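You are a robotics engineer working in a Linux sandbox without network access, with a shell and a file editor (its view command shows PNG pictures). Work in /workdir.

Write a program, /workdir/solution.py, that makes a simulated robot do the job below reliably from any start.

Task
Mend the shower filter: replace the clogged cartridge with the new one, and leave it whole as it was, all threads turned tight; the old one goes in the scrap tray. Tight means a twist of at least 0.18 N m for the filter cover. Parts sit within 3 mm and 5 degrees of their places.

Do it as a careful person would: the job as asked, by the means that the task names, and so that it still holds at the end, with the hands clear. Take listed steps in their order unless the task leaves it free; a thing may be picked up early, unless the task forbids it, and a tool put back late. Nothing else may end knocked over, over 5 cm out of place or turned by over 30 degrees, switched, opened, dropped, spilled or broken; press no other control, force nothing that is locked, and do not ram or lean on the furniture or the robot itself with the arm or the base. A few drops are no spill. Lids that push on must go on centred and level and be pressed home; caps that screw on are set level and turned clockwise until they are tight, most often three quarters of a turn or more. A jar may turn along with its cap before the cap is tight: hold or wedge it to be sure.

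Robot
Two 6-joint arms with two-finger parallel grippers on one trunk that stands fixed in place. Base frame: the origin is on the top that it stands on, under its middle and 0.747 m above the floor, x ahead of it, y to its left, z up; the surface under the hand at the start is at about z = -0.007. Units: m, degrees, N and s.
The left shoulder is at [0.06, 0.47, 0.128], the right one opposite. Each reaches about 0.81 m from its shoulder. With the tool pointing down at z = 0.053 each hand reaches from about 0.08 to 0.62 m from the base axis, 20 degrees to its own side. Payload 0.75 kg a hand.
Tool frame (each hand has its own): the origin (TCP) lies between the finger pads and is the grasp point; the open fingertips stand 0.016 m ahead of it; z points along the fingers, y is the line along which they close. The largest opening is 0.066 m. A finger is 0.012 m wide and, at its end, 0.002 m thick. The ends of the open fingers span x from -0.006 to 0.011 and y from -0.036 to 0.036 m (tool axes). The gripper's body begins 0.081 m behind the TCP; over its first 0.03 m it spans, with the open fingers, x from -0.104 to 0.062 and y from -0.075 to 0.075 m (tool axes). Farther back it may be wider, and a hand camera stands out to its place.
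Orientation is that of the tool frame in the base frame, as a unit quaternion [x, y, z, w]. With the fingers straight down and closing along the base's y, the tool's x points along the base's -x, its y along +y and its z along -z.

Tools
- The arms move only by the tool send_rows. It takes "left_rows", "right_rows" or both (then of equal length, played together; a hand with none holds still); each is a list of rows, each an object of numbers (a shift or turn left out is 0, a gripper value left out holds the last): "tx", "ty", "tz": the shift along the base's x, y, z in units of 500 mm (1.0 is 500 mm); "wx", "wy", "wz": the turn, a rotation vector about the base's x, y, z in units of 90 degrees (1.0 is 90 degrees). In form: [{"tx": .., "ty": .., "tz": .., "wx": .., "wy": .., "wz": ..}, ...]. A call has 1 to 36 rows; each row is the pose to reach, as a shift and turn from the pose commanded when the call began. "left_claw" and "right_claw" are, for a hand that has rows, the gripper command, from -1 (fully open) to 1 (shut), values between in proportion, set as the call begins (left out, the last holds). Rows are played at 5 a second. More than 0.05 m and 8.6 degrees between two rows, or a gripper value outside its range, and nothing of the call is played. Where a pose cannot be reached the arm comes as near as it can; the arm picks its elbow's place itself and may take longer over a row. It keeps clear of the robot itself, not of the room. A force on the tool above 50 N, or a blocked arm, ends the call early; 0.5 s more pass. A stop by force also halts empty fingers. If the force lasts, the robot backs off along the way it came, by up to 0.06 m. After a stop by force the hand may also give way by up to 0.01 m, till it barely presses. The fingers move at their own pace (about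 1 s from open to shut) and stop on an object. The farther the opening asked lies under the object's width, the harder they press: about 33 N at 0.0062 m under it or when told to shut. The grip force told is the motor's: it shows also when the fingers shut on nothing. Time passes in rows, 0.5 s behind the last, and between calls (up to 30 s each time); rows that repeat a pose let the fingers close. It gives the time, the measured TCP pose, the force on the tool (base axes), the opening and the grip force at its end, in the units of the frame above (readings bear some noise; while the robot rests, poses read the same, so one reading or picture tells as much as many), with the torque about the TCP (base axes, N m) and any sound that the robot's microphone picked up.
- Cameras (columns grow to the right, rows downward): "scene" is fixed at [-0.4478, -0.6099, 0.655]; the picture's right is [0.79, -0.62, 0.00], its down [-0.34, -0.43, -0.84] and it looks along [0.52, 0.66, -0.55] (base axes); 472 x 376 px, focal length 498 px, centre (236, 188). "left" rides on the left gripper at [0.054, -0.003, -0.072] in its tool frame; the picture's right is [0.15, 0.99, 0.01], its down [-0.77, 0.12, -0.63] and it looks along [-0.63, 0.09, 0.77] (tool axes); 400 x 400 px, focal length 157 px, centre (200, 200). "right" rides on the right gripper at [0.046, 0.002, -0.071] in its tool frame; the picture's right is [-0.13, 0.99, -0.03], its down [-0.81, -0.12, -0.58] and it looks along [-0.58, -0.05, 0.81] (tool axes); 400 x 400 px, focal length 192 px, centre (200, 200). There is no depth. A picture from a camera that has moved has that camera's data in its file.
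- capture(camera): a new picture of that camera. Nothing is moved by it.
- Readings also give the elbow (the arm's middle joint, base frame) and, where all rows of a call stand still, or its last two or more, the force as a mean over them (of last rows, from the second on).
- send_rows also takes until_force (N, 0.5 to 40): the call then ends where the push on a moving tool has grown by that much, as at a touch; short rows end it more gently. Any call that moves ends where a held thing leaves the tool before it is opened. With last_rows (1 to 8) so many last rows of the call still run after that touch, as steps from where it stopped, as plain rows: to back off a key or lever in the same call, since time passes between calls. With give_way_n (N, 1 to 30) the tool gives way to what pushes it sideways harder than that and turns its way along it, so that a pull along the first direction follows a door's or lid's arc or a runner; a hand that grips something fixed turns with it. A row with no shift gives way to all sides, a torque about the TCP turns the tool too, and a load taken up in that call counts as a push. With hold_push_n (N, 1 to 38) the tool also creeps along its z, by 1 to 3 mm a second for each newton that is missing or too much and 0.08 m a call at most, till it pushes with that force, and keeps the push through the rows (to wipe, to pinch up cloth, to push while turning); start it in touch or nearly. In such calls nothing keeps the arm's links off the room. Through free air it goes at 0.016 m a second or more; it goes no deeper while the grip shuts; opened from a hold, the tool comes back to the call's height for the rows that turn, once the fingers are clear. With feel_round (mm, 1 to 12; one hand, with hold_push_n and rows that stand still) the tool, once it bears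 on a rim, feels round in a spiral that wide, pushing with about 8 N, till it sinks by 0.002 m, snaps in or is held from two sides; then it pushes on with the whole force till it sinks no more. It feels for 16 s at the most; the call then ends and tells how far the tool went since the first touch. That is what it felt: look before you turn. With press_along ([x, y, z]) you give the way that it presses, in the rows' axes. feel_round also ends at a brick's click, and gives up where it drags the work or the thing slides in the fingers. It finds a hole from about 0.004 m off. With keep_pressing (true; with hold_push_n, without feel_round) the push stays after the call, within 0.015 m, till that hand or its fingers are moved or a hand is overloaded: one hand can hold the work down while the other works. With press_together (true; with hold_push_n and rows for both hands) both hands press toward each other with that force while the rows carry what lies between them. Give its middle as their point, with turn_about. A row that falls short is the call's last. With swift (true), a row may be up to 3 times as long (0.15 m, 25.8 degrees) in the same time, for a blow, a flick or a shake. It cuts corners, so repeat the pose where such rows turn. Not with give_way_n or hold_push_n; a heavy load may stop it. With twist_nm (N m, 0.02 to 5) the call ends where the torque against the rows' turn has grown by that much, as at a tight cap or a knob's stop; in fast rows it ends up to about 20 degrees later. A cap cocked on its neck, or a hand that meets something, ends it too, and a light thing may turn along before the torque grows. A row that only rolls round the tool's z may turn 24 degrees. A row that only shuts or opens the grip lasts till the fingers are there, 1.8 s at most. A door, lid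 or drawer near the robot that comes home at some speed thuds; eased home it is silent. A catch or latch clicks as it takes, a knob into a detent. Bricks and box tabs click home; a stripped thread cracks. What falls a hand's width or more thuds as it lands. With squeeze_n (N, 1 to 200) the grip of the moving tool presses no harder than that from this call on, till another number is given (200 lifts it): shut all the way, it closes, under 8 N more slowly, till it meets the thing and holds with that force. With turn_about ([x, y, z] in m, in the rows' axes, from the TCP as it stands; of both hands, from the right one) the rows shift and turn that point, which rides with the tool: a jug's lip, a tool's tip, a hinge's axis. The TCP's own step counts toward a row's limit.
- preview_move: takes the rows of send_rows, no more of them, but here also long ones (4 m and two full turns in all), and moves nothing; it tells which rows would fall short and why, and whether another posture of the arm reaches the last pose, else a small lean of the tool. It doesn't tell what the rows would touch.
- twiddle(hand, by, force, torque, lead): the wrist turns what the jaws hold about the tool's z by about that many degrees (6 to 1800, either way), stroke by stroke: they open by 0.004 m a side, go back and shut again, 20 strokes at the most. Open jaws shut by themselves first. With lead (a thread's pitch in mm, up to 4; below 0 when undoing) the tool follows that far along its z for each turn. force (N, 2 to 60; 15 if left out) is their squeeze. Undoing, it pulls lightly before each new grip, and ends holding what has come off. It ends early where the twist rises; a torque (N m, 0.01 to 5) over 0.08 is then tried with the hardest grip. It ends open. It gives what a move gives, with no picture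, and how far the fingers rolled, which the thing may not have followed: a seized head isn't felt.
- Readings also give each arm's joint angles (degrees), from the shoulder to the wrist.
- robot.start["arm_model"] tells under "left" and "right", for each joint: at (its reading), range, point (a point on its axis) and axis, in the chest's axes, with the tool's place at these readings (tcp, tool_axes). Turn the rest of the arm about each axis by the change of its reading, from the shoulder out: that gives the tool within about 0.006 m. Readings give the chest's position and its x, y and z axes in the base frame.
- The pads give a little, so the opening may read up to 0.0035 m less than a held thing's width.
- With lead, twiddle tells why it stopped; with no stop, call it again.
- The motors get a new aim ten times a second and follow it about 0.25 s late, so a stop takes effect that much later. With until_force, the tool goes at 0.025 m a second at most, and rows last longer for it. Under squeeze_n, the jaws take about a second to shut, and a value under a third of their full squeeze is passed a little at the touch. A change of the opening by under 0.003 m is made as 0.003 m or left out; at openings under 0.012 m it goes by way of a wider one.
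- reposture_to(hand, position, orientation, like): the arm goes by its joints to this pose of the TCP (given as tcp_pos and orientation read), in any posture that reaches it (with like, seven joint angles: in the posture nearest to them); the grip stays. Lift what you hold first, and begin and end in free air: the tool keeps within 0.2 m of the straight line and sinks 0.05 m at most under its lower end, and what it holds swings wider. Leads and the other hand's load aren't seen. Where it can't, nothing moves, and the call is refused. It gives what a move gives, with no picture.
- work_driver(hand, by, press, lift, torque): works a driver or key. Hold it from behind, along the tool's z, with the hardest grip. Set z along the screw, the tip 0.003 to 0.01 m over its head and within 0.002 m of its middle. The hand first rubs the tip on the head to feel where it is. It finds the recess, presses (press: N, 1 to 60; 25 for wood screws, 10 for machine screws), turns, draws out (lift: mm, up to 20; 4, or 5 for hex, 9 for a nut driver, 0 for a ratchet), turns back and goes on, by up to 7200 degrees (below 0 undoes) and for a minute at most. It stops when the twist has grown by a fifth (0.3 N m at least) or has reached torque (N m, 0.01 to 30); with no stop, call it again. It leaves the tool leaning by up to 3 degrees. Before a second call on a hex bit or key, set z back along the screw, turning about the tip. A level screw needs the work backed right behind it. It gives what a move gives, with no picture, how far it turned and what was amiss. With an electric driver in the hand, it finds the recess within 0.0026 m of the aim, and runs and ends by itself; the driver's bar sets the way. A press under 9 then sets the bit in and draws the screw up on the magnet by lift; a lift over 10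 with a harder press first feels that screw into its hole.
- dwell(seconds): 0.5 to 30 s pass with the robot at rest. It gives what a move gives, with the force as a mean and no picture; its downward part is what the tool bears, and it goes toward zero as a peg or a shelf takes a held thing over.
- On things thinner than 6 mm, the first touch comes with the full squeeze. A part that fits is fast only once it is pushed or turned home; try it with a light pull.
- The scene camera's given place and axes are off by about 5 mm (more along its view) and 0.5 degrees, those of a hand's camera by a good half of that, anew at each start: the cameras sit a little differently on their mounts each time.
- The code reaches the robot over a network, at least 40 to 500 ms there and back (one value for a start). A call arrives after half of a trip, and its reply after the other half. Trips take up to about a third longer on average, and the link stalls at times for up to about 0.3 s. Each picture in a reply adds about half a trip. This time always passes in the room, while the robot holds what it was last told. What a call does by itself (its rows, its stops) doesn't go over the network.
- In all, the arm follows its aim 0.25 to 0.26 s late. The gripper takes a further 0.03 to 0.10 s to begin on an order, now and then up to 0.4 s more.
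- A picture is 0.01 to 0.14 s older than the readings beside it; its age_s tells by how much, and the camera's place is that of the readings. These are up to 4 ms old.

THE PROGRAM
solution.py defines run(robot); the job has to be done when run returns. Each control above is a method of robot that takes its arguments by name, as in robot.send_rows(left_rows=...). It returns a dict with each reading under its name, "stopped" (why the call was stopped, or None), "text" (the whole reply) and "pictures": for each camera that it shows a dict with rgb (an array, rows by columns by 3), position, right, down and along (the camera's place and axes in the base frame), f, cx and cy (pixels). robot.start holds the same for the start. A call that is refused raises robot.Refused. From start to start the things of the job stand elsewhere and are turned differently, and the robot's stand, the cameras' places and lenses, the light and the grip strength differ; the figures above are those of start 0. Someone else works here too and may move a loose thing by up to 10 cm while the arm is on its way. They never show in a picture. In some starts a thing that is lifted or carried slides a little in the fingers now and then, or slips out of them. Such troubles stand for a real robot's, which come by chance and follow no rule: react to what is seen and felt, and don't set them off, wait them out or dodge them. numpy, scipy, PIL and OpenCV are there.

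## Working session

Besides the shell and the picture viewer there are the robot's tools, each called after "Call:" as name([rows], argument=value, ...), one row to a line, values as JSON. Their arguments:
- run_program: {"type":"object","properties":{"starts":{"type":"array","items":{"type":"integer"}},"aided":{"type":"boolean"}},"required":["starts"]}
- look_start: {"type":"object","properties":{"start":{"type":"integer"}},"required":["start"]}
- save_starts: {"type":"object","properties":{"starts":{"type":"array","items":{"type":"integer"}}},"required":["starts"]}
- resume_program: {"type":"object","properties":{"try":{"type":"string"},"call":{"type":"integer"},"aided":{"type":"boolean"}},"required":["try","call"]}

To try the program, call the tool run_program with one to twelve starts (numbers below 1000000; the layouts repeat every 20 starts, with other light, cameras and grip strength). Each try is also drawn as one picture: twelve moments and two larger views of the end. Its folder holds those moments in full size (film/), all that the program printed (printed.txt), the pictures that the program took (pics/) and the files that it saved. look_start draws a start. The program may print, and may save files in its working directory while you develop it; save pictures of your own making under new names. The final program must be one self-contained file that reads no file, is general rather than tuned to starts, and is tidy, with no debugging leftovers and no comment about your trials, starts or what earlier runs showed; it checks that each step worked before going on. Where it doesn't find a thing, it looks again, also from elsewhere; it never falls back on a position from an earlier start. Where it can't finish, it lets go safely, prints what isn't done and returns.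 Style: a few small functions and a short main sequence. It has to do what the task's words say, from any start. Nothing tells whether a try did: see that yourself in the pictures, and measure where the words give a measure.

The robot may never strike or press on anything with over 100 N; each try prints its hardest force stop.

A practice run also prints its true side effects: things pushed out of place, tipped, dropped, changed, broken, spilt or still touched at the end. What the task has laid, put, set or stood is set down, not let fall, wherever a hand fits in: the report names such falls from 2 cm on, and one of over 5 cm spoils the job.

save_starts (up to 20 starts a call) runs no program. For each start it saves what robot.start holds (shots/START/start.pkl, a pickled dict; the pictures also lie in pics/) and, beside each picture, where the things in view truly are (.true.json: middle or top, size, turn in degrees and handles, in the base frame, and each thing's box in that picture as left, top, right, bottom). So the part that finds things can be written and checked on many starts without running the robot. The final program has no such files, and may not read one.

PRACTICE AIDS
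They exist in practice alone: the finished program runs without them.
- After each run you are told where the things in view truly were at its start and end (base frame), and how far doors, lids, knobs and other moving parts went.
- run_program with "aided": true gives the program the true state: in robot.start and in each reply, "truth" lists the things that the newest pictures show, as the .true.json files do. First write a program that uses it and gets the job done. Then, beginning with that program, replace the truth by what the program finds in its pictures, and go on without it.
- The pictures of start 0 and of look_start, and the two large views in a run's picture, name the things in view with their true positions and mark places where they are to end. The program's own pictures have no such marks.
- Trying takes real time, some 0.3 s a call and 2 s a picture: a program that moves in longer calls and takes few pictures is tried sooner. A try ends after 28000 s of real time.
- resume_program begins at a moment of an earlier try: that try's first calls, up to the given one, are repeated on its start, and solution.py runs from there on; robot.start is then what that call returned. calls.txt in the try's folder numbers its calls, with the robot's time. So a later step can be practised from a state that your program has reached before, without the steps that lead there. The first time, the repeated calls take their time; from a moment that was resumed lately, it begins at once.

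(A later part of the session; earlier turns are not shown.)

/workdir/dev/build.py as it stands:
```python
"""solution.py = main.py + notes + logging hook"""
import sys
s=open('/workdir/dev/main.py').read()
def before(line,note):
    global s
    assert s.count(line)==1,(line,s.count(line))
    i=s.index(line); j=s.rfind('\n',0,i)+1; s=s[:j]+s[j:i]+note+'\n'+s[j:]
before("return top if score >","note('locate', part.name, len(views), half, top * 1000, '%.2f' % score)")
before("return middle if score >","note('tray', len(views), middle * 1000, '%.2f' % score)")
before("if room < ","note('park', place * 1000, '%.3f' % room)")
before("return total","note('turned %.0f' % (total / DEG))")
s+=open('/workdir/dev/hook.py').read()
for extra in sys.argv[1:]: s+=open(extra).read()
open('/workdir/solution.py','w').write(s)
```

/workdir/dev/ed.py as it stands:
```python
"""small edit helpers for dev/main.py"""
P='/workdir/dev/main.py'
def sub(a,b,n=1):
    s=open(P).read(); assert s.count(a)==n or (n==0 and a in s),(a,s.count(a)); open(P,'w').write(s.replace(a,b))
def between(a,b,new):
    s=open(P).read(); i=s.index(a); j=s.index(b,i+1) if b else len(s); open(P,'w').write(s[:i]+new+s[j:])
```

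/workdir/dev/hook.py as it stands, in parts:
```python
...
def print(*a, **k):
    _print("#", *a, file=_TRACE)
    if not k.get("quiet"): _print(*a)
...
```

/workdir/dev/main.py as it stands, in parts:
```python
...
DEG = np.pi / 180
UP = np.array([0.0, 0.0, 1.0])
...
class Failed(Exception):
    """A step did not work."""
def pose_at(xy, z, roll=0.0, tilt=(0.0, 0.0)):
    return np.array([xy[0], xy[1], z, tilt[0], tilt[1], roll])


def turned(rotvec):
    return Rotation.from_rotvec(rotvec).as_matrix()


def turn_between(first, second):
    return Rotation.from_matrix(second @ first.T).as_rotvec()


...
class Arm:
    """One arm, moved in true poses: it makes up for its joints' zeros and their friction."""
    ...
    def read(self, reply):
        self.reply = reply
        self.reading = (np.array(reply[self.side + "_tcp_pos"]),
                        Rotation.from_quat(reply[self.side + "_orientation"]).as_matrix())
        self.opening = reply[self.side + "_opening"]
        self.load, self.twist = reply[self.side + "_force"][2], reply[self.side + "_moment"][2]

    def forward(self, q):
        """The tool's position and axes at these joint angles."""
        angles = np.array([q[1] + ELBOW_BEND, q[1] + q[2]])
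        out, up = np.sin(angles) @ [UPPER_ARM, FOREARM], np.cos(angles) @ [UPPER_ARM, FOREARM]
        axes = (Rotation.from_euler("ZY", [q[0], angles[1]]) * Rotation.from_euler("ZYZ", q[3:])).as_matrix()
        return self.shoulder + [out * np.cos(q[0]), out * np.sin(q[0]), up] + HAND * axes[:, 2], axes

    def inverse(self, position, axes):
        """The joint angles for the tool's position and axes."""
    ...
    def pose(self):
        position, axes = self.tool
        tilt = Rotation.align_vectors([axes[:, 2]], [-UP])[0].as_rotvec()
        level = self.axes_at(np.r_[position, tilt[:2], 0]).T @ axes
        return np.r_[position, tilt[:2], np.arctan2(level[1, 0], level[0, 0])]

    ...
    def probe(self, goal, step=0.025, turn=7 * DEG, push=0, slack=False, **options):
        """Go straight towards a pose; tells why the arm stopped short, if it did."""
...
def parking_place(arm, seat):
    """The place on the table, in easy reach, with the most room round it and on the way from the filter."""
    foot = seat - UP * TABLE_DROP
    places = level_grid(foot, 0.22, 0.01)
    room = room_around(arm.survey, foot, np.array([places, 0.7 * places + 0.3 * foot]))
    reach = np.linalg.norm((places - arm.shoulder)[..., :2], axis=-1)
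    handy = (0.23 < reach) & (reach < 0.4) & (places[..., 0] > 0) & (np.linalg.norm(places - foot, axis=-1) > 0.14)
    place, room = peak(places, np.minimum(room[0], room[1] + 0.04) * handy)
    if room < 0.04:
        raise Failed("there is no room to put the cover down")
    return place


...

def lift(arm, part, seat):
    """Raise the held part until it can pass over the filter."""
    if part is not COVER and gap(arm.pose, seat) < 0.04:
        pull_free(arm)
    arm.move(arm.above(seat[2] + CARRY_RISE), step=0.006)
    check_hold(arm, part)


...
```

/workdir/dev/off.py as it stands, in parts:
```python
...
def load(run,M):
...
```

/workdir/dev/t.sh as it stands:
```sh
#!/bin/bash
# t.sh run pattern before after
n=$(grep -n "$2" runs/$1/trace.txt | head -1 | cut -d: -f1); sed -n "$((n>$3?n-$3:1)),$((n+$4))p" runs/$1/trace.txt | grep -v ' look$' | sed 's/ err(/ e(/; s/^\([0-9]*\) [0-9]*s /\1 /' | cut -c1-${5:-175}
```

```bash
cd /workdir && cut -c1-330 runs/016_start16/trace.txt; echo; cut -c1-330 runs/017_start15/trace.txt | head -30
```

```text
#  new(288,-201,44 y-17 t0) cov(6,-144,41 y94 t0) old(176,-211,81 y-102 t0) tray(312,51,14 y-87 t0)
1 l anchor moved [ 0.1 -0.   0. ] 
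2 228s l lift/pull_free/p2/probe at(157.6,-217.9,102.7 r0) err(-0.1,0.7,-3.0,0.3,-0.0,0.1) F(2,-9,-8) Mz-0.06 op35.5 old(176,-211,82 y-102 t1)
3 229s l lift/pull_free/p2/probe at(157.5,-217.7,102.7 r0) err(0.1,-0.7,-3.0,0.3,-0.1,0.1) F(4,-28,-5) Mz-0.10 op35.5
4 230s l lift/pull_free/p2/probe at(157.7,-218.3,102.8 r0) err(0.7,-3.8,-3.0,-0.7,-0.1,-0.1) F(5,-41,-9) Mz-0.03 op35.5 old(176,-211,82 y-102 t0)
5 231s l lift/pull_free/p2/probe at(157.9,-218.2,103.2 r-0) err(1.1,-4.0,-2.6,-1.2,-0.4,-0.3) F(2,-8,-20) Mz-0.04 op35.5
6 231s l lift/pull_free/p2/probe at(158.0,-221.0,113.3 r0) err(1.2,-5.7,7.1,-2.3,-0.3,0.2) F(2,-6,-21) Mz-0.04 op35.5 old(176,-213,92 y-102 t2)
7 232s l lift/pull_free/p2/probe at(158.0,-221.0,116.0 r0) err(1.7,-9.1,-0.3,-3.0,-0.3,0.2) F(5,-30,-21) Mz-0.01 op35.5 old(176,-213,95 y-103 t2)
8 l anchor moved [ 0.1 -0.   0. ] 
9 234s l lift/pull_free/p2/probe at(157.4,-219.6,116.3 r0) err(1.8,-12.3,-2.7,-3.1,-0.5,-0.0) F(2,-9,1) Mz0.00 op35.5 old(176,-212,95 y-102 t1) STOP stopped in row 1 (left hand): the force on the tool passed its limit at 50 N (the readings are from after the stop); the commanded pose is now the measured one
10 235s l lift/pull_free/p2/probe at(157.2,-213.6,117.6 r0) err(1.5,-5.0,-1.7,-1.1,-0.3,-0.0) F(4,-22,-13) Mz0.02 op35.5 old(175,-207,96 y-103 t5)
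11 236s l lift/pull_free/p2/probe at(157.2,-214.6,118.9 r0) err(1.1,-2.2,-1.7,-0.5,-0.3,0.1) F(2,-17,-15) Mz0.00 op35.5 old(176,-208,98 y-103 t5)
12 236s l lift/pull_free/p2/probe at(157.5,-223.3,128.4 r0) err(1.5,-10.4,6.5,-3.3,-0.5,0.1) F(6,-46,-11) Mz0.08 op35.5 old(176,-217,107 y-103 t3)
13 240s l lift/p2/probe at(157.4,-218.4,218.2 r0) err(-0.3,0.2,-4.6,0.6,-0.0,0.1) F(-2,22,-6) Mz-0.02 op35.5 old(175,-211,197 y-103 t0)
# 0:-0/-0.7/8N/t1 4:-0/-0.9/5N/t1 8:0/-0.4/9N/t0 12:0/-0.3/20N/t0 16:11/2.4/21N/t2 16:13/2.4/21N/t2 16:14/0.9/-1N/t1STOP 8:15/-5.0/13N/t5 12:16/-4.0/15N/t5 16:26/4.6/11N/t3 0:115/-0.3/6N/t0

#  new(103,-263,40 y28 t0) cov(345,-258,37 y-149 t0) old(162,-40,79 y-87 t0) tray(195,272,7 y-103 t0)
1 l anchor moved [0. 0. 0.] 
2 273s l lift/pull_free/p2/probe at(157.6,-36.0,98.8 r90) err(-0.1,0.1,-2.9,-0.0,-0.0,-0.0) F(-1,8,-18) Mz0.00 op37.5
3 274s l lift/pull_free/p2/probe at(157.6,-36.1,98.9 r90) err(0.2,-1.9,-2.9,-0.0,-0.0,-0.0) F(4,-24,-9) Mz0.00 op37.5
4 275s l lift/pull_free/p2/probe at(157.6,-35.7,99.3 r90) err(0.8,-4.6,-2.6,-0.6,-0.2,0.0) F(6,-31,-10) Mz-0.04 op37.5 old(162,-40,80 y-87 t0)
5 276s l lift/pull_free/p2/probe at(157.6,-35.3,99.3 r90) err(0.8,-4.4,-3.0,-0.9,-0.2,-0.1) F(5,-23,-18) Mz0.01 op37.5 old(162,-39,80 y-87 t0)
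6 277s l lift/pull_free/p2/probe at(157.9,-35.1,102.0 r90) err(0.8,-2.9,-0.3,-1.0,-0.1,0.2) F(-2,14,-25) Mz0.07 op37.5 old(162,-39,82 y-87 t0)
7 278s l lift/pull_free/p2/probe at(157.5,-35.3,106.7 r90) err(0.9,-4.5,1.7,-1.0,-0.4,0.1) F(2,-5,-29) Mz-0.01 op37.7 old(162,-39,87 y-87 t0)
8 278s l lift/pull_free/p2/probe at(157.5,-35.4,106.8 r90) err(1.3,-7.2,-2.9,-1.1,-0.4,0.1) F(9,-45,-12) Mz-0.02 op37.5
9 279s l lift/pull_free/p2/probe at(157.5,-35.3,106.8 r90) err(1.2,-7.1,-3.0,-1.1,-0.5,-0.1) F(5,-22,-29) Mz-0.01 op37.7
10 280s l lift/pull_free/p2/probe at(157.6,-35.2,109.2 r90) err(1.0,-5.7,-0.6,-1.1,-0.3,-0.1) F(3,-14,-29) Mz0.04 op37.7 old(162,-39,89 y-87 t0)
11 281s l lift/pull_free/p2/probe at(157.8,-35.3,109.4 r90) err(1.5,-7.2,-2.8,-1.1,-0.1,-0.0) F(7,-34,-25) Mz-0.01 op37.7
12 l anchor moved [ 0. -0.  0.] 
13 283s l lift/pull_free/p2/probe at(157.7,-35.3,108.9 r90) err(2.1,-9.9,-3.4,-1.1,0.1,-0.0) F(-0,3,-3) Mz-0.03 op37.7 STOP stopped in row 1 (left hand): the force on the tool passed its limit at 50 N (the readings are from after the stop); the commanded pose is now the measured one
14 l anchor moved [-0.1 -0.  -0. ] 
15 285s l lift/pull_free/p2/probe at(157.3,-35.2,109.0 r90) err(1.7,-9.1,-3.0,-1.3,-0.3,-0.1) F(-1,7,-5) Mz0.01 op37.7 old(162,-39,89 y-87 t1) STOP stopped in row 1 (left hand): the force on the tool passed its limit at 50 N (the readings are from after the stop); the commanded pose is now the measured one
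16 286s l lift/pull_free/p2/probe at(157.2,-35.2,109.2 r90) err(1.2,-7.1,-2.8,-1.4,-0.4,-0.1) F(5,-23,-17) Mz0.08 op37.7
17 287s l lift/pull_free/p2/probe at(157.4,-35.1,109.2 r90) err(1.4,-8.4,-2.9,-1.6,-0.4,-0.1) F(5,-31,-17) Mz0.06 op37.7
18 288s l lift/pull_free/p2/probe at(157.5,-35.1,109.3 r90) err(1.9,-10.9,-2.9,-1.7,-0.3,-0.1) F(8,-46,-16) Mz0.04 op37.7
19 289s l lift/pull_free/p2/probe at(157.4,-35.0,109.4 r90) err(1.7,-8.8,-2.9,-1.9,-0.2,-0.1) F(5,-26,-28) Mz0.05 op37.7 old(162,-39,90 y-87 t1)
20 290s l lift/pull_free/p2/probe at(157.0,-34.4,117.0 r90) err(1.0,-6.3,4.6,-1.5,-0.5,-0.0) F(0,-11,-28) Mz0.01 op37.7 old(162,-38,97 y-87 t1)
21 290s l lift/pull_free/p2/probe at(157.0,-34.5,117.1 r90) err(0.9,-7.3,-2.9,-1.4,-0.5,-0.0) F(7,-36,-24) Mz0.06 op37.7
22 291s l lift/pull_free/p2/probe at(157.3,-34.5,117.3 r90) err(1.3,-9.5,-2.8,-1.4,-0.3,-0.0) F(8,-45,-22) Mz0.00 op37.7
23 l anchor moved [0. 0. 0.] 
24 294s l lift/pull_free/p2/probe at(157.3,-34.5,116.8 r90) err(1.1,-8.3,-3.5,-1.3,-0.2,-0.0) F(-1,6,-4) Mz0.05 op37.7 STOP stopped in row 1 (left hand): the force on the tool passed its limit at 50 N (the readings are from after the stop); the commanded pose is now the measured one
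25 294s l lift/pull_free/p2/probe at(157.2,-34.4,117.1 r90) err(0.6,-6.3,-2.7,-1.2,-0.1,-0.0) F(3,-19,-26) Mz0.04 op37.7
26 295s l lift/pull_free/p2/probe at(157.2,-34.4,117.2 r90) err(0.7,-7.2,-2.9,-1.2,-0.2,-0.0) F(4,-28,-24) Mz0.08 op37.7
27 l anchor moved [0. 0. 0.] 
28 297s l lift/pull_free/p2/probe at(157.2,-34.5,116.9 r90) err(1.0,-9.4,-3.3,-1.1,-0.2,-0.0) F(0,6,-5) Mz0.03 op37.7 STOP stopped in row 1 (left hand): the force on the tool passed its limit at 50 N (the readings are from after the stop); the commanded pose is now the measured one
29 298s l lift/pull_free/p2/probe at(157.0,-34.2,117.2 r90) err(0.5,-8.0,-2.7,-1.2,-0.2,-0.0) F(8,-46,-10) Mz-0.02 op37.7 old(162,-38,97 y-87 t2)
```

```bash
cd /workdir && cat > tmp/k.py <<'E'
import sys,pickle,types,glob,numpy as np
sys.path.insert(0,'dev'); import main as M
np.set_printoptions(linewidth=200,suppress=True,precision=1)
for run in sorted(glob.glob('runs/01[34]_*')):
    L=pickle.load(open(run+'/log.pkl','rb'))
    for side in ('left','right'):
        a=M.Arm(types.SimpleNamespace(start=L[0][4]),side); rows=[]; last=None
        for e in L:
            if e[0]!='send' or e[2]!=side: continue
            if e[4]['stopped'] or not ('lower' in e[3] or 'pull' in e[3] or 'lift' in e[3]): last=None; continue
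            a.read(e[4]); q=a.inverse(*a.reading); c=a.inverse(*e[5][-1])
            J=np.zeros((6,6)); p0,R0=a.forward(q)
            for i in range(6):
                d=np.zeros(6); d[i]=1e-5; p,R=a.forward(q+d); J[:,i]=np.r_[p-p0,M.turn_between(R0,R)]/1e-5
            tau=-J.T@np.r_[e[4][side+'_force'],e[4][side+'_moment']]
            cur=(q,c-q,tau)
            if last is not None and np.abs(q-last[0]).max()<0.02: rows.append((cur[1]-last[1],cur[2]-last[2]))
            last=cur
        if len(rows)<6: continue
        X=np.array([r[0] for r in rows]);Y=np.array([r[1] for r in rows])
        k=(X*Y).sum(0)/(X*X).sum(0); r2=1-((Y-k*X)**2).sum(0)/(Y**2).sum(0)
        print(run[5:],side,len(rows),k,(r2*100).round())
E
python3 tmp/k.py
```

```text
013_start13 left 15 [ 33.   76.1 106.4 -31.6  44.3   4.8] [ 6. 17. 33. 35. 42. 31.]
013_start13 right 55 [ 36.9 107.9 120.   19.7  23.1   1.3] [ 4. 38. 14.  7.  4.  1.]
013_start16 right 46 [-16.1 201.8 200.1  17.6  77.3   5.4] [ 0. 60. 34.  2. 33. 13.]
013_start17 left 16 [-48.6  37.5 -52.9   0.4  -2.4   5.7] [13.  7.  7.  0.  0. 44.]
013_start17 right 53 [ -3.3 120.   69.1  -6.8  47.5   7.1] [ 0. 34.  9.  1. 25. 25.]
013_start18 left 12 [ 22.7 107.8 110.7  -5.5  33.9   7.6] [ 5. 31. 35.  5. 22. 34.]
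013_start18 right 68 [  7.3 139.5  80.3   6.7  33.4   2.8] [ 1. 28.  8.  0. 14.  3.]
014_start0 right 18 [ 38.5  33.4  37.   27.9 -21.4   3.3] [17. 11.  4. 13. 10. 20.]
014_start14 left 16 [110.8 176.  367.5  -7.8 141.3   2.4] [ 3. 34. 27.  0. 22.  2.]
014_start14 right 24 [-11.9  81.3 198.1 -32.9 -16.9  -0.5] [ 1. 19. 57. 18.  3.  0.]
014_start15 left 18 [-136.   142.8  354.9   -2.5  -34.5   -2.3] [ 2. 31. 28.  0.  1.  0.]
014_start15 right 15 [-46.   67.5 221.6   0.4  66.    1.7] [ 2. 46. 48.  0.  8.  1.]
014_start16 left 12 [-208.3  105.1    3.9   -2.     1.8    3.8] [23. 15.  0.  1.  0. 13.]
014_start19 left 27 [-314.2   82.5  304.1   44.3    9.7    4.8] [14. 17. 27. 18.  0.  8.]
014_start19 right 7 [-38.8  -4.5  24.8 -29.2   4.  -39.8] [ 1.  0.  1.  5.  0. 77.]
014_start3 left 7 [185.9 329.4 457.1 -10.1 148.    1.7] [48. 41. 31.  1. 19.  1.]
014_start3 right 21 [-54.3  21.6  59.   17.1  -6.7   0.6] [ 9.  6. 27.  5.  1.  0.]
014_start4 left 9 [ 98.8  95.  153.3 -46.4 -24.8  -6. ] [18. 44. 20. 20.  1.  6.]
014_start4 right 6 [ 120.3   47.7  -55.6   27.6 -216.     1.9] [ 4.  6.  4.  2. 14.  1.]
014_start5 right 12 [  30.3   48.2  145.3  -83.5 -127.9    0.5] [ 2. 73. 40. 31. 21.  0.]
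014_start8 left 9 [-78.2  51.8 278.6 -14.8 -98.2   6.8] [ 5.  1. 33. 15. 10. 17.]
014_start8 right 7 [ 373.1  -77.6 -100.2   72.5   27.7   10.4] [14.  3. 56.  8. 25. 14.]
```

```bash
cd /workdir && cat > tmp/v.py <<'E'

def pull_free(arm):
    """Pull the held cartridge from the socket, ever harder, twisting it to and fro so that it cannot wedge."""
    start, effort = arm.pose, 0
    for twist in [6 * DEG, -6 * DEG] * 15:
        height = arm.pose[2]
        tilt = (turned(-UP * twist) @ np.r_[start[3:5], 0])[:2]
        stopped = arm.probe(pose_at(start, height + 0.003 + 0.0005 * effort, start[5] + twist, tilt), push=-effort / 2)
        if arm.pose[2] > start[2] + 0.022:
            arm.goal = start
            return
        if stopped or arm.load < -42:
            effort /= 2
        elif arm.pose[2] < height + 0.002:
            effort = min(effort + 4, 36)
    raise Failed("the cartridge does not come out")
E
python3 dev/build.py tmp/v.py tmp/st.py
```

```text
(no output)
```

Call:
resume_program(try="014_start15", call=149, aided=true)

```text
start 15: the program ran to its end; ended at 286 s after 11 calls; force stops 0; side effects: sf spent is still touched; picture: runs/021_start15/film.png
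truly, at the start (base frame, m): new cartridge middle [0.103, -0.263, 0.04], turned 28.0 degrees; filter cover middle [0.162, -0.04, 0.088], turned -87.0 degrees; clogged cartridge middle [0.162, -0.04, 0.079], turned -87.0 degrees; scrap top [0.195, 0.272, -0.005], turned -103.0 degrees; leaflet middle [0.471, 0.086, 0.125], turned -79.0 degrees; scrap tray middle [0.195, 0.272, 0.007], turned -103.0 degrees; cross handle middle [0.275, -0.433, 0.0], turned 16.0 degrees
truly, at the end (base frame, m): new cartridge middle [0.103, -0.263, 0.04], turned 28.0 degrees; filter cover middle [0.345, -0.258, 0.037], turned -149.0 degrees; clogged cartridge middle [0.161, -0.039, 0.212], turned -87.0 degrees; scrap top [0.195, 0.272, -0.005], turned -103.0 degrees; cross handle middle [0.275, -0.433, 0.0], turned 16.0 degrees; leaflet middle [0.471, 0.086, 0.125], turned -79.0 degrees; scrap tray middle [0.195, 0.272, 0.007], turned -103.0 degrees
0:0/-0.5/13N/t0 2:3/-0.4/22N/t0 2:4/-0.3/13N/t0 4:6/-0.4/21N/t0 4:8/-0.3/23N/t0 4:10/-0.3/23N/t1 6:13/0.0/21N/t0 6:14/-0.2/23N/t1 8:24/0.8/8N/t0 0:133/-0.3/9N/t0
```

Call:
resume_program(try="014_start19", call=158, aided=true)

```text
start 19: the program ran to its end; ended at 315 s after 11 calls; force stops 0; side effects: sf spent is still touched; picture: runs/022_start19/film.png
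truly, at the start (base frame, m): new cartridge middle [-0.001, -0.187, 0.04], turned -84.0 degrees; filter cover middle [0.112, -0.117, 0.085], turned -90.0 degrees; clogged cartridge middle [0.112, -0.117, 0.077], turned -90.0 degrees; scrap top [0.176, 0.17, -0.002], turned -84.0 degrees; leaflet middle [0.316, -0.243, 0.134], turned -90.0 degrees; cross handle middle [0.296, -0.519, 0.003], turned 11.0 degrees; scrap tray middle [0.176, 0.17, 0.01], turned -84.0 degrees
truly, at the end (base frame, m): new cartridge middle [-0.001, -0.187, 0.04], turned -84.0 degrees; filter cover middle [0.154, -0.256, 0.037], turned 151.0 degrees; clogged cartridge middle [0.111, -0.118, 0.209], turned -91.0 degrees; scrap top [0.176, 0.17, -0.002], turned -84.0 degrees; leaflet middle [0.316, -0.243, 0.134], turned -90.0 degrees; cross handle middle [0.296, -0.519, 0.003], turned 11.0 degrees; scrap tray middle [0.176, 0.17, 0.01], turned -84.0 degrees
0:0/-0.9/8N/t1 2:2/-2.2/19N/t3 4:4/-2.0/17N/t3 6:7/-2.5/23N/t3 6:9/-2.5/18N/t3 6:11/-2.5/22N/t3 8:13/-1.8/16N/t3 8:18/-1.6/23N/t2 8:43/4.4/6N/t5 0:132/-0.9/10N/t2
```

Call:
resume_program(try="014_start16", call=138, aided=true)

```text
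start 16: the program ran to its end; ended at 241 s after 11 calls; force stops 0; side effects: sf spent is still touched; picture: runs/023_start16/film.png
truly, at the start (base frame, m): new cartridge middle [0.288, -0.201, 0.044], turned -17.0 degrees; filter cover middle [0.176, -0.211, 0.09], turned -14.0 degrees; clogged cartridge middle [0.176, -0.211, 0.081], turned -102.0 degrees; scrap top [0.312, 0.051, 0.001], turned -87.0 degrees; leaflet middle [0.461, -0.343, 0.137], turned -94.0 degrees; cross handle middle [0.27, -0.645, 0.006], turned 6.0 degrees
truly, at the end (base frame, m): new cartridge middle [0.288, -0.201, 0.044], turned -17.0 degrees; filter cover middle [0.006, -0.144, 0.041], turned 94.0 degrees; clogged cartridge middle [0.176, -0.208, 0.198], turned -102.0 degrees; scrap top [0.312, 0.051, 0.001], turned -87.0 degrees; leaflet middle [0.461, -0.343, 0.137], turned -94.0 degrees; scrap tray middle [0.312, 0.051, 0.014], turned -87.0 degrees; cross handle middle [0.27, -0.645, 0.006], turned 6.0 degrees
0:0/-1.2/2N/t2 2:1/-0.9/12N/t1 4:3/-0.3/12N/t0 6:6/0.4/12N/t0 6:7/0.9/17N/t1 8:10/1.9/17N/t1 8:13/2.3/18N/t2 8:16/2.6/17N/t3 8:51/5.4/3N/t1 0:116/-1.5/6N/t5
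```

```bash
cd /workdir && cat > tmp/e.py <<'E'
import sys; sys.path.insert(0,'dev')
from ed import *
between("def pull_free(arm):","def lift(arm",open('tmp/v.py').read().lstrip('\n')+"\n\n")
sub("(reach < 0.4)","(reach < 0.38)")
E
python3 tmp/e.py && python3 dev/build.py && cp dev/main.py dev/main_v1.py
```

```text
(no output)
```

Call:
run_program(starts=[20,21,22,23,24,25,26,27,28,29,31,32], aided=true)

```text
start 20: the program ran to its end; ended at 595 s after 309 calls; force stops 0; side effects: none; picture: runs/024_start20/film.png
truly, at the start (base frame, m): new cartridge middle [0.019, -0.307, 0.046], turned 38.0 degrees; filter cover middle [0.1, -0.052, 0.1], turned 127.0 degrees; clogged cartridge middle [0.1, -0.052, 0.089], turned -91.0 degrees; scrap top [0.148, 0.252, -0.003], turned -92.0 degrees; scrap tray middle [0.148, 0.252, 0.01], turned -92.0 degrees; cross handle middle [0.193, -0.467, 0.002], turned -17.0 degrees; leaflet middle [0.391, 0.072, 0.121], turned -109.0 degrees
truly, at the end (base frame, m): new cartridge middle [0.099, -0.052, 0.089], turned -42.0 degrees; filter cover middle [0.1, -0.052, 0.098], turned -5.0 degrees; clogged cartridge middle [0.15, 0.25, 0.05], turned -71.0 degrees; scrap top [0.148, 0.252, -0.003], turned -92.0 degrees; cross handle middle [0.193, -0.467, 0.002], turned -17.0 degrees; scrap tray middle [0.148, 0.252, 0.01], turned -92.0 degrees; leaflet middle [0.391, 0.072, 0.121], turned -109.0 degrees
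Done: the new cartridge is in, the cover is tight and the old cartridge is in the tray.

start 21: the program ran to its end; ended at 591 s after 329 calls; force stops 0; side effects: none; picture: runs/024_start21/film.png
truly, at the start (base frame, m): new cartridge middle [0.169, -0.316, 0.052], turned -59.0 degrees; filter cover middle [0.149, -0.089, 0.106], turned 10.0 degrees; clogged cartridge middle [0.149, -0.089, 0.096], turned -92.0 degrees; scrap top [0.227, 0.209, 0.002], turned -86.0 degrees; leaflet middle [0.432, -0.1, 0.136], turned -95.0 degrees; cross handle middle [0.29, -0.434, 0.008], turned -19.0 degrees; scrap tray middle [0.227, 0.209, 0.014], turned -86.0 degrees; tape measure middle [0.471, -0.65, 0.032], turned -83.0 degrees
truly, at the end (base frame, m): new cartridge middle [0.148, -0.09, 0.096], turned -110.0 degrees; filter cover middle [0.149, -0.089, 0.105], turned -51.0 degrees; clogged cartridge middle [0.228, 0.209, 0.056], turned -52.0 degrees; scrap top [0.227, 0.209, 0.002], turned -86.0 degrees; cross handle middle [0.29, -0.434, 0.008], turned -19.0 degrees; scrap tray middle [0.227, 0.209, 0.014], turned -86.0 degrees; leaflet middle [0.432, -0.1, 0.136], turned -95.0 degrees
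Trying again: the right hand met something or lost what it held.
Done: the new cartridge is in, the cover is tight and the old cartridge is in the tray.

start 22: the program ran to its end; ended at 541 s after 324 calls; force stops 0; side effects: none; picture: runs/024_start22/film.png
truly, at the start (base frame, m): new cartridge middle [0.114, -0.236, 0.051], turned -32.0 degrees; filter cover middle [0.187, -0.073, 0.101], turned 29.0 degrees; clogged cartridge middle [0.187, -0.073, 0.092], turned -77.0 degrees; scrap top [0.167, 0.228, 0.004], turned -65.0 degrees; leaflet middle [0.486, -0.126, 0.124], turned -83.0 degrees; scrap tray middle [0.167, 0.228, 0.016], turned -65.0 degrees; cross handle middle [0.389, -0.41, 0.009], turned 47.0 degrees
truly, at the end (base frame, m): new cartridge middle [0.187, -0.074, 0.092], turned -156.0 degrees; filter cover middle [0.187, -0.073, 0.1], turned -98.0 degrees; clogged cartridge middle [0.168, 0.229, 0.055], turned -50.0 degrees; scrap top [0.167, 0.228, 0.004], turned -65.0 degrees; scrap tray middle [0.167, 0.228, 0.016], turned -65.0 degrees; cross handle middle [0.389, -0.41, 0.009], turned 47.0 degrees; leaflet middle [0.486, -0.126, 0.124], turned -83.0 degrees
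Done: the new cartridge is in, the cover is tight and the old cartridge is in the tray.

start 23: the program ran to its end; ended at 595 s after 341 calls; force stops 0; side effects: none; picture: runs/024_start23/film.png
truly, at the start (base frame, m): new cartridge middle [0.175, -0.088, 0.048], turned 49.0 degrees; filter cover middle [0.093, -0.153, 0.1], turned -98.0 degrees; clogged cartridge middle [0.093, -0.153, 0.091], turned -98.0 degrees; scrap top [0.202, 0.115, -0.002], turned -107.0 degrees; leaflet middle [0.376, -0.163, 0.134], turned -91.0 degrees; cross handle middle [0.237, -0.541, 0.003], turned -19.0 degrees; tape measure middle [0.333, -0.701, 0.026], turned -64.0 degrees
truly, at the end (base frame, m): new cartridge middle [0.093, -0.153, 0.091], turned -75.0 degrees; filter cover middle [0.093, -0.153, 0.1], turned 133.0 degrees; clogged cartridge middle [0.201, 0.117, 0.052], turned -49.0 degrees; scrap top [0.202, 0.115, -0.002], turned -107.0 degrees; leaflet middle [0.376, -0.163, 0.134], turned -91.0 degrees; cross handle middle [0.237, -0.541, 0.003], turned -19.0 degrees; scrap tray middle [0.202, 0.115, 0.011], turned -107.0 degrees
Done: the new cartridge is in, the cover is tight and the old cartridge is in the tray.

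start 24: the program ran to its end; ended at 588 s after 303 calls; force stops 0; side effects: none; picture: runs/024_start24/film.png
truly, at the start (base frame, m): new cartridge middle [0.095, -0.181, 0.043], turned 101.0 degrees; filter cover middle [0.171, -0.039, 0.091], turned 114.0 degrees; clogged cartridge middle [0.171, -0.039, 0.081], turned -59.0 degrees; scrap top [0.076, 0.233, -0.001], turned -57.0 degrees; leaflet middle [0.404, 0.151, 0.137], turned -60.0 degrees; cross handle middle [0.489, -0.237, 0.004], turned 16.0 degrees; scrap tray middle [0.076, 0.233, 0.011], turned -57.0 degrees
truly, at the end (base frame, m): new cartridge middle [0.17, -0.039, 0.082], turned -26.0 degrees; filter cover middle [0.171, -0.039, 0.089], turned 146.0 degrees; clogged cartridge middle [0.074, 0.231, 0.047], turned 6.0 degrees; scrap top [0.076, 0.233, -0.001], turned -57.0 degrees; leaflet middle [0.404, 0.151, 0.137], turned -60.0 degrees; scrap tray middle [0.076, 0.233, 0.011], turned -57.0 degrees; cross handle middle [0.489, -0.237, 0.004], turned 16.0 degrees
Done: the new cartridge is in, the cover is tight and the old cartridge is in the tray.

start 25: the program ran to its end; ended at 554 s after 345 calls; force stops 0; side effects: none; picture: runs/024_start25/film.png
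truly, at the start (base frame, m): new cartridge middle [0.293, -0.252, 0.044], turned 79.0 degrees; filter cover middle [0.345, -0.09, 0.095], turned -18.0 degrees; clogged cartridge middle [0.345, -0.09, 0.085], turned -88.0 degrees; scrap top [0.385, 0.21, -0.004], turned -82.0 degrees; scrap tray middle [0.385, 0.21, 0.008], turned -82.0 degrees; cross handle middle [0.549, -0.437, 0.0], turned -40.0 degrees; leaflet middle [0.618, -0.157, 0.119], turned -99.0 degrees
truly, at the end (base frame, m): new cartridge middle [0.345, -0.091, 0.086], turned 29.0 degrees; filter cover middle [0.345, -0.09, 0.095], turned -86.0 degrees; clogged cartridge middle [0.381, 0.211, 0.048], turned -34.0 degrees; scrap top [0.385, 0.21, -0.004], turned -82.0 degrees; scrap tray middle [0.385, 0.21, 0.008], turned -82.0 degrees
Done: the new cartridge is in, the cover is tight and the old cartridge is in the tray.

start 26: the program ran to its end; ended at 674 s after 327 calls; force stops 0; side effects: none; picture: runs/024_start26/film.png
truly, at the start (base frame, m): new cartridge middle [0.301, -0.183, 0.043], turned -56.0 degrees; filter cover middle [0.221, -0.1, 0.091], turned 31.0 degrees; clogged cartridge middle [0.221, -0.1, 0.082], turned -57.0 degrees; scrap top [0.101, 0.188, -0.002], turned -47.0 degrees; leaflet middle [0.402, 0.145, 0.125], turned -58.0 degrees; scrap tray middle [0.101, 0.188, 0.011], turned -47.0 degrees; cross handle middle [0.504, -0.372, 0.003], turned -1.0 degrees
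truly, at the end (base frame, m): new cartridge middle [0.221, -0.101, 0.082], turned -159.0 degrees; filter cover middle [0.221, -0.1, 0.09], turned -25.0 degrees; clogged cartridge middle [0.1, 0.185, 0.047], turned -46.0 degrees; scrap top [0.101, 0.188, -0.002], turned -47.0 degrees; leaflet middle [0.402, 0.145, 0.125], turned -58.0 degrees; scrap tray middle [0.101, 0.188, 0.011], turned -47.0 degrees; cross handle middle [0.504, -0.372, 0.003], turned -1.0 degrees
Done: the new cartridge is in, the cover is tight and the old cartridge is in the tray.

start 27: the program ran to its end; ended at 570 s after 327 calls; force stops 0; side effects: none; picture: runs/024_start27/film.png
truly, at the start (base frame, m): new cartridge middle [0.241, -0.241, 0.046], turned -113.0 degrees; filter cover middle [0.204, -0.088, 0.096], turned 85.0 degrees; clogged cartridge middle [0.204, -0.088, 0.086], turned -97.0 degrees; scrap top [0.315, 0.187, 0.0], turned -100.0 degrees; scrap tray middle [0.315, 0.187, 0.012], turned -100.0 degrees; leaflet middle [0.434, -0.195, 0.136], turned -94.0 degrees; cross handle middle [0.271, -0.482, 0.005], turned -8.0 degrees
truly, at the end (base frame, m): new cartridge middle [0.204, -0.089, 0.086], turned 154.0 degrees; filter cover middle [0.204, -0.088, 0.095], turned -1.0 degrees; clogged cartridge middle [0.324, 0.182, 0.05], turned -49.0 degrees; scrap top [0.316, 0.187, 0.0], turned -100.0 degrees; cross handle middle [0.271, -0.482, 0.005], turned -8.0 degrees; leaflet middle [0.434, -0.195, 0.136], turned -94.0 degrees; scrap tray middle [0.316, 0.187, 0.012], turned -100.0 degrees
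Done: the new cartridge is in, the cover is tight and the old cartridge is in the tray.

start 28: the program ran to its end; ended at 541 s after 330 calls; force stops 0; side effects: none; picture: runs/024_start28/film.png
truly, at the start (base frame, m): new cartridge middle [0.124, -0.153, 0.045], turned -7.0 degrees; filter cover middle [0.185, -0.126, 0.093], turned -81.0 degrees; clogged cartridge middle [0.185, -0.126, 0.084], turned -81.0 degrees; scrap top [0.196, 0.178, 0.0], turned -93.0 degrees; cross handle middle [0.464, -0.466, 0.005], turned 52.0 degrees; leaflet middle [0.5, -0.157, 0.133], turned -84.0 degrees; tape measure middle [0.577, -0.624, 0.03], turned -100.0 degrees; scrap tray middle [0.196, 0.178, 0.012], turned -93.0 degrees
truly, at the end (base frame, m): new cartridge middle [0.185, -0.126, 0.084], turned 165.0 degrees; filter cover middle [0.185, -0.126, 0.093], turned 11.0 degrees; clogged cartridge middle [0.202, 0.173, 0.049], turned -42.0 degrees; scrap top [0.196, 0.178, 0.0], turned -93.0 degrees; scrap tray middle [0.196, 0.178, 0.012], turned -93.0 degrees; cross handle middle [0.464, -0.466, 0.005], turned 52.0 degrees; leaflet middle [0.5, -0.157, 0.133], turned -84.0 degrees
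Done: the new cartridge is in, the cover is tight and the old cartridge is in the tray.

start 29: the program ran to its end; ended at 653 s after 315 calls; force stops 0; side effects: none; picture: runs/024_start29/film.png
truly, at the start (base frame, m): new cartridge middle [0.158, -0.275, 0.048], turned -62.0 degrees; filter cover middle [0.175, -0.02, 0.099], turned -91.0 degrees; clogged cartridge middle [0.175, -0.02, 0.09], turned -91.0 degrees; scrap top [0.25, 0.261, 0.0], turned -84.0 degrees; leaflet middle [0.415, -0.118, 0.127], turned -93.0 degrees; cross handle middle [0.37, -0.429, 0.004], turned 56.0 degrees; scrap tray middle [0.25, 0.261, 0.012], turned -84.0 degrees; tape measure middle [0.476, -0.57, 0.026], turned -76.0 degrees
truly, at the end (base frame, m): new cartridge middle [0.175, -0.02, 0.09], turned -141.0 degrees; filter cover middle [0.175, -0.02, 0.099], turned -10.0 degrees; clogged cartridge middle [0.252, 0.261, 0.052], turned -136.0 degrees; scrap top [0.25, 0.261, 0.0], turned -84.0 degrees; scrap tray middle [0.25, 0.261, 0.012], turned -84.0 degrees; cross handle middle [0.37, -0.429, 0.004], turned 56.0 degrees; leaflet middle [0.415, -0.118, 0.127], turned -93.0 degrees; tape measure middle [0.476, -0.57, 0.026], turned -76.0 degrees
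Done: the new cartridge is in, the cover is tight and the old cartridge is in the tray.

start 31: the program ran to its end; ended at 495 s after 293 calls; force stops 0; side effects: none; picture: runs/024_start31/film.png
truly, at the start (base frame, m): new cartridge middle [0.159, -0.178, 0.043], turned -171.0 degrees; filter cover middle [0.303, -0.099, 0.09], turned 93.0 degrees; clogged cartridge middle [0.303, -0.099, 0.081], turned -94.0 degrees; scrap top [0.391, 0.162, 0.0], turned -103.0 degrees; scrap tray middle [0.391, 0.162, 0.011], turned -103.0 degrees; leaflet middle [0.619, -0.147, 0.134], turned -99.0 degrees; cross handle middle [0.369, -0.518, 0.005], turned -59.0 degrees
truly, at the end (base frame, m): new cartridge middle [0.303, -0.099, 0.081], turned 44.0 degrees; filter cover middle [0.303, -0.099, 0.089], turned -125.0 degrees; clogged cartridge middle [0.401, 0.158, 0.047], turned -44.0 degrees; scrap top [0.391, 0.162, 0.0], turned -103.0 degrees; cross handle middle [0.369, -0.518, 0.005], turned -59.0 degrees; scrap tray middle [0.391, 0.162, 0.011], turned -103.0 degrees
Done: the new cartridge is in, the cover is tight and the old cartridge is in the tray.

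start 32: the program ran to its end; ended at 503 s after 295 calls; force stops 0; side effects: none; picture: runs/024_start32/film.png
truly, at the start (base frame, m): new cartridge middle [0.166, -0.185, 0.042], turned -25.0 degrees; filter cover middle [0.177, -0.056, 0.093], turned -23.0 degrees; clogged cartridge middle [0.177, -0.056, 0.083], turned -87.0 degrees; scrap top [0.236, 0.236, -0.004], turned -90.0 degrees; leaflet middle [0.393, -0.132, 0.114], turned -78.0 degrees; scrap tray middle [0.236, 0.236, 0.008], turned -90.0 degrees; cross handle middle [0.379, -0.459, 0.0], turned -53.0 degrees
truly, at the end (base frame, m): new cartridge middle [0.177, -0.057, 0.083], turned 174.0 degrees; filter cover middle [0.177, -0.056, 0.092], turned -135.0 degrees; clogged cartridge middle [0.239, 0.235, 0.047], turned -56.0 degrees; scrap top [0.236, 0.236, -0.004], turned -90.0 degrees; scrap tray middle [0.236, 0.236, 0.008], turned -90.0 degrees; cross handle middle [0.379, -0.459, 0.0], turned -53.0 degrees; leaflet middle [0.393, -0.132, 0.114], turned -78.0 degrees
Done: the new cartridge is in, the cover is tight and the old cartridge is in the tray.
```

View /workdir/runs/024_start21/film.png

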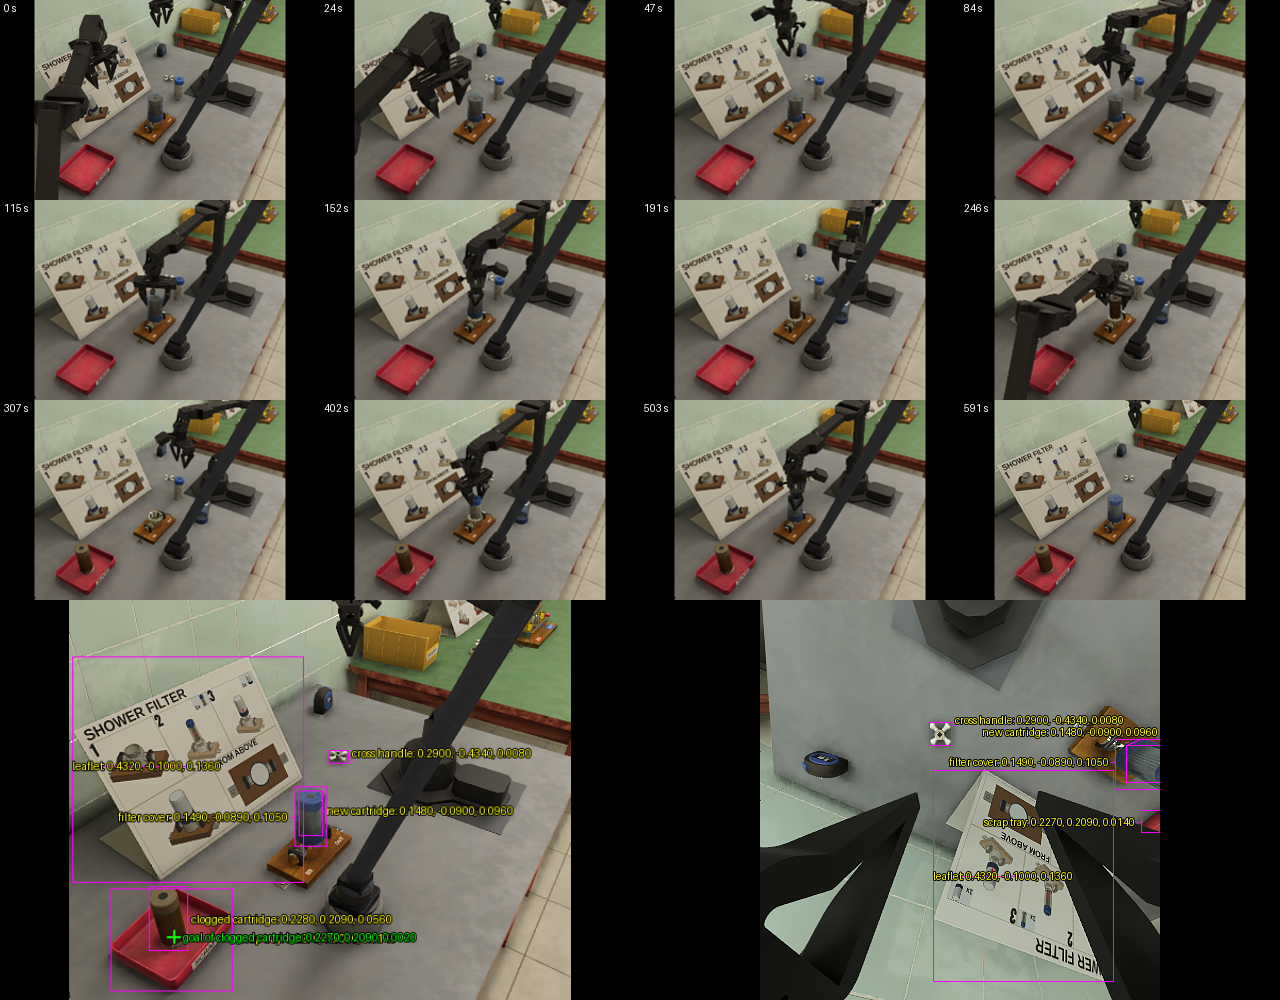

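```bash
cd /workdir && dev/t.sh 024_start21 "Trying again" 6 8 330; cat dev/slides.py
```

```text
185 r ttempt/seat_new/pick/take/settle/probe at(161.3,-314.5,76.0 r-15) e(-0.7,-1.5,1.3,0.2,-0.0,-0.3) F(-0,1,5) Mz0.04 op65.9
186 r ttempt/seat_new/pick/take/settle/probe at(162.2,-311.3,74.8 r-15) e(0.2,1.7,0.1,0.1,0.1,0.1) F(-2,-6,-2) Mz0.00 op65.9
187 r ttempt/seat_new/pick/take/settle/probe at(161.9,-311.5,75.0 r-15) e(-0.1,1.5,0.3,0.4,-0.1,0.5) F(4,6,2) Mz0.05 op65.9
188 r attempt/seat_new/pick/take/grip at(162.0,-311.8,74.9 r-14) e(0.0,1.2,0.2,0.5,-0.1,0.5) F(3,3,0) Mz0.04 op42.0
189 r anchor moved [-0.1  0.   0. ] 
190 r attempt/seat_new/pick/lift/probe at(163.0,-313.4,146.5 r-15) e(1.0,-0.4,-109.1,0.5,0.0,-0.1) F(0,1,-0) Mz-0.04 op0.0 new(169,-319,52 y-66 t0) STOP stopped in row 13 (right hand): the held thing left the tool; the commanded pose is now the measured one
# Trying again: the right hand met something or lost what it held.
191 r attempt/let_go/release/probe at(163.0,-313.5,146.5 r-15) e(0.0,-0.1,0.0,0.0,0.0,-0.0) F(-0,1,-3) Mz0.02 op0.0
192 r attempt/let_go/release at(162.6,-313.4,146.6 r-15) e(-0.4,-0.0,0.0,0.0,0.0,-0.2) F(3,4,-0) Mz-0.01 op65.9
193 r attempt/let_go/withdraw/probe at(164.4,-314.0,240.3 r-15) e(1.5,-0.6,0.3,0.1,-0.0,-0.3) F(-2,-4,-7) Mz0.04 op65.9
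194 r attempt/let_go/withdraw/probe at(155.1,-305.3,330.0 r-0) e(0.1,0.2,-0.0,-0.1,-0.1,-0.3) F(-2,-4,-8) Mz0.02 op65.9
195 r attempt/let_go/withdraw/probe at(232.3,-370.0,330.4 r0) e(-0.9,0.0,0.4,-0.3,0.1,0.2) F(-5,-2,-7) Mz0.05 op65.9
# locate new cartridge 9 0.32 [ 162.  -312.   105.7] 0.91
196 r eat_new/pick/take/inspect/settle/probe at(147.2,-336.6,193.1 r-1) e(0.4,-1.1,2.4,-0.0,-0.0,-0.5) F(4,5,5) Mz0.00 op65.9
import sys,pickle,types,numpy as np
sys.path.insert(0,'dev')
from core import *
for run in sys.argv[1:]:
    L=pickle.load(open(run+'/log.pkl','rb')); prev={}; pos={}; out=[]
    arms={s:Arm(types.SimpleNamespace(start=L[0][4]),s) for s in ('left','right')}
    for e in L[1:]:
        if e[0]=='send':
            a=arms[e[2]]; a.read(e[4]); a.errors=e[7]
        for t in (e[8] if e[0]=='look' else e[4].get('truth')) or []:
            n={'filter cover':'cov','new cartridge':'new','clogged cartridge':'old','scrap tray':'tray','leaflet':'leaf'}.get(t['name'])
            if not n: continue
            c=np.array(t['centre']); h=None
            for s,a in arms.items():
                p,ax=a.tool
                if ((0.047<a.opening<0.063) if n=='cov' else (0.03<a.opening<0.046)) and np.linalg.norm(c-p)<0.075: h=(np.linalg.norm(c-p)*0+(p-c)[2]*1000,t['tilt'])
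            q=prev.get(n)
            if h and q and (abs(h[0]-q[0])>3.5 or abs(h[1]-q[1])>3): out.append('%d %s slid %.0f>%.0f t%d>%d'%(e[1],n,q[0],h[0],q[1],h[1]))
            if h is None and n in pos and np.linalg.norm(c-pos[n])>0.008: out.append('%d %s %s %.0fmm t%d'%(e[1],n,'LOST' if q else 'moved',np.linalg.norm(c-pos[n])*1000,t['tilt']))
            prev[n]=h; pos[n]=c
    print(run[5:],'; '.join(out[:10]))
```

```bash
cd /workdir && python3 dev/slides.py runs/024_*; grep -h "turned\|park" runs/024_*/trace.txt | tr '\n' ' '; echo; grep -c "press_home" runs/024_*/trace.txt | tr '\n' ' '; echo; grep -h " !" runs/024_*/trace.txt | sed 's/.* !/!/' | sed 's/[0-9.]\+/N/g' | sort | uniq -c | sort -rn | head; grep -h "STOP" runs/024_*/trace.txt | sed 's/.*STOP//' | sed 's/[0-9.]\+/N/g' | sort | uniq -c
```

```text
024_start20 82 cov slid 25>29 t1>1
024_start21 213 new slid 22>40 t0>1
024_start22 
024_start23 250 cov moved 61mm t0
024_start24 162 tray slid 72>67 t0>0; 163 tray slid 67>62 t0>0; 164 tray slid 62>58 t0>0
024_start25 168 tray slid 70>66 t0>0; 169 tray slid 66>63 t0>0; 170 tray slid 63>59 t0>0; 251 cov moved 49mm t0; 252 cov moved 40mm t0
024_start26 
024_start27 
024_start28 
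024_start29 
024_start31 241 cov slid 6>25 t0>2; 242 cov slid 25>29 t2>3
024_start32 
# park [ 289.  -274.5    4. ] 0.152 # turned 694 # park [   9.  -236.     5.7] 0.085 # turned 638 # park [ 297.5 -297.5    8.7] 0.124 # turned 657 # park [ 201.  -284.     6.7] 0.072 # turned 599 # park [ 366.5 -259.   -13.3] 0.169 # turned 772 # park [ 128. -205.    5.] 0.146 # turned 603 # park [   4.  -207.   -10.3] 0.158 # turned 871 # park [   7.  -234.5   -6.7] 0.129 # turned 660 # park [ 291.5 -348.5   -9.3] 0.128 # turned 733 # park [  21.  -238.     3.7] 0.135 # turned 744 # park [ 398.5 -324.   -13.3] 0.125 # turned 766 # park [   3.  -246.    -6.7] 0.137 # turned 702 
runs/024_start20/trace.txt:0 runs/024_start21/trace.txt:0 runs/024_start22/trace.txt:0 runs/024_start23/trace.txt:0 runs/024_start24/trace.txt:0 runs/024_start25/trace.txt:0 runs/024_start26/trace.txt:0 runs/024_start27/trace.txt:18 runs/024_start28/trace.txt:0 runs/024_start29/trace.txt:0 runs/024_start31/trace.txt:0 runs/024_start32/trace.txt:0 
      1  stopped in row N (right hand): the held thing left the tool; the commanded pose is now the measured one
     11  stopped in row N (right hand): the torque grew by the amount asked; the commanded pose is now the measured one
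```

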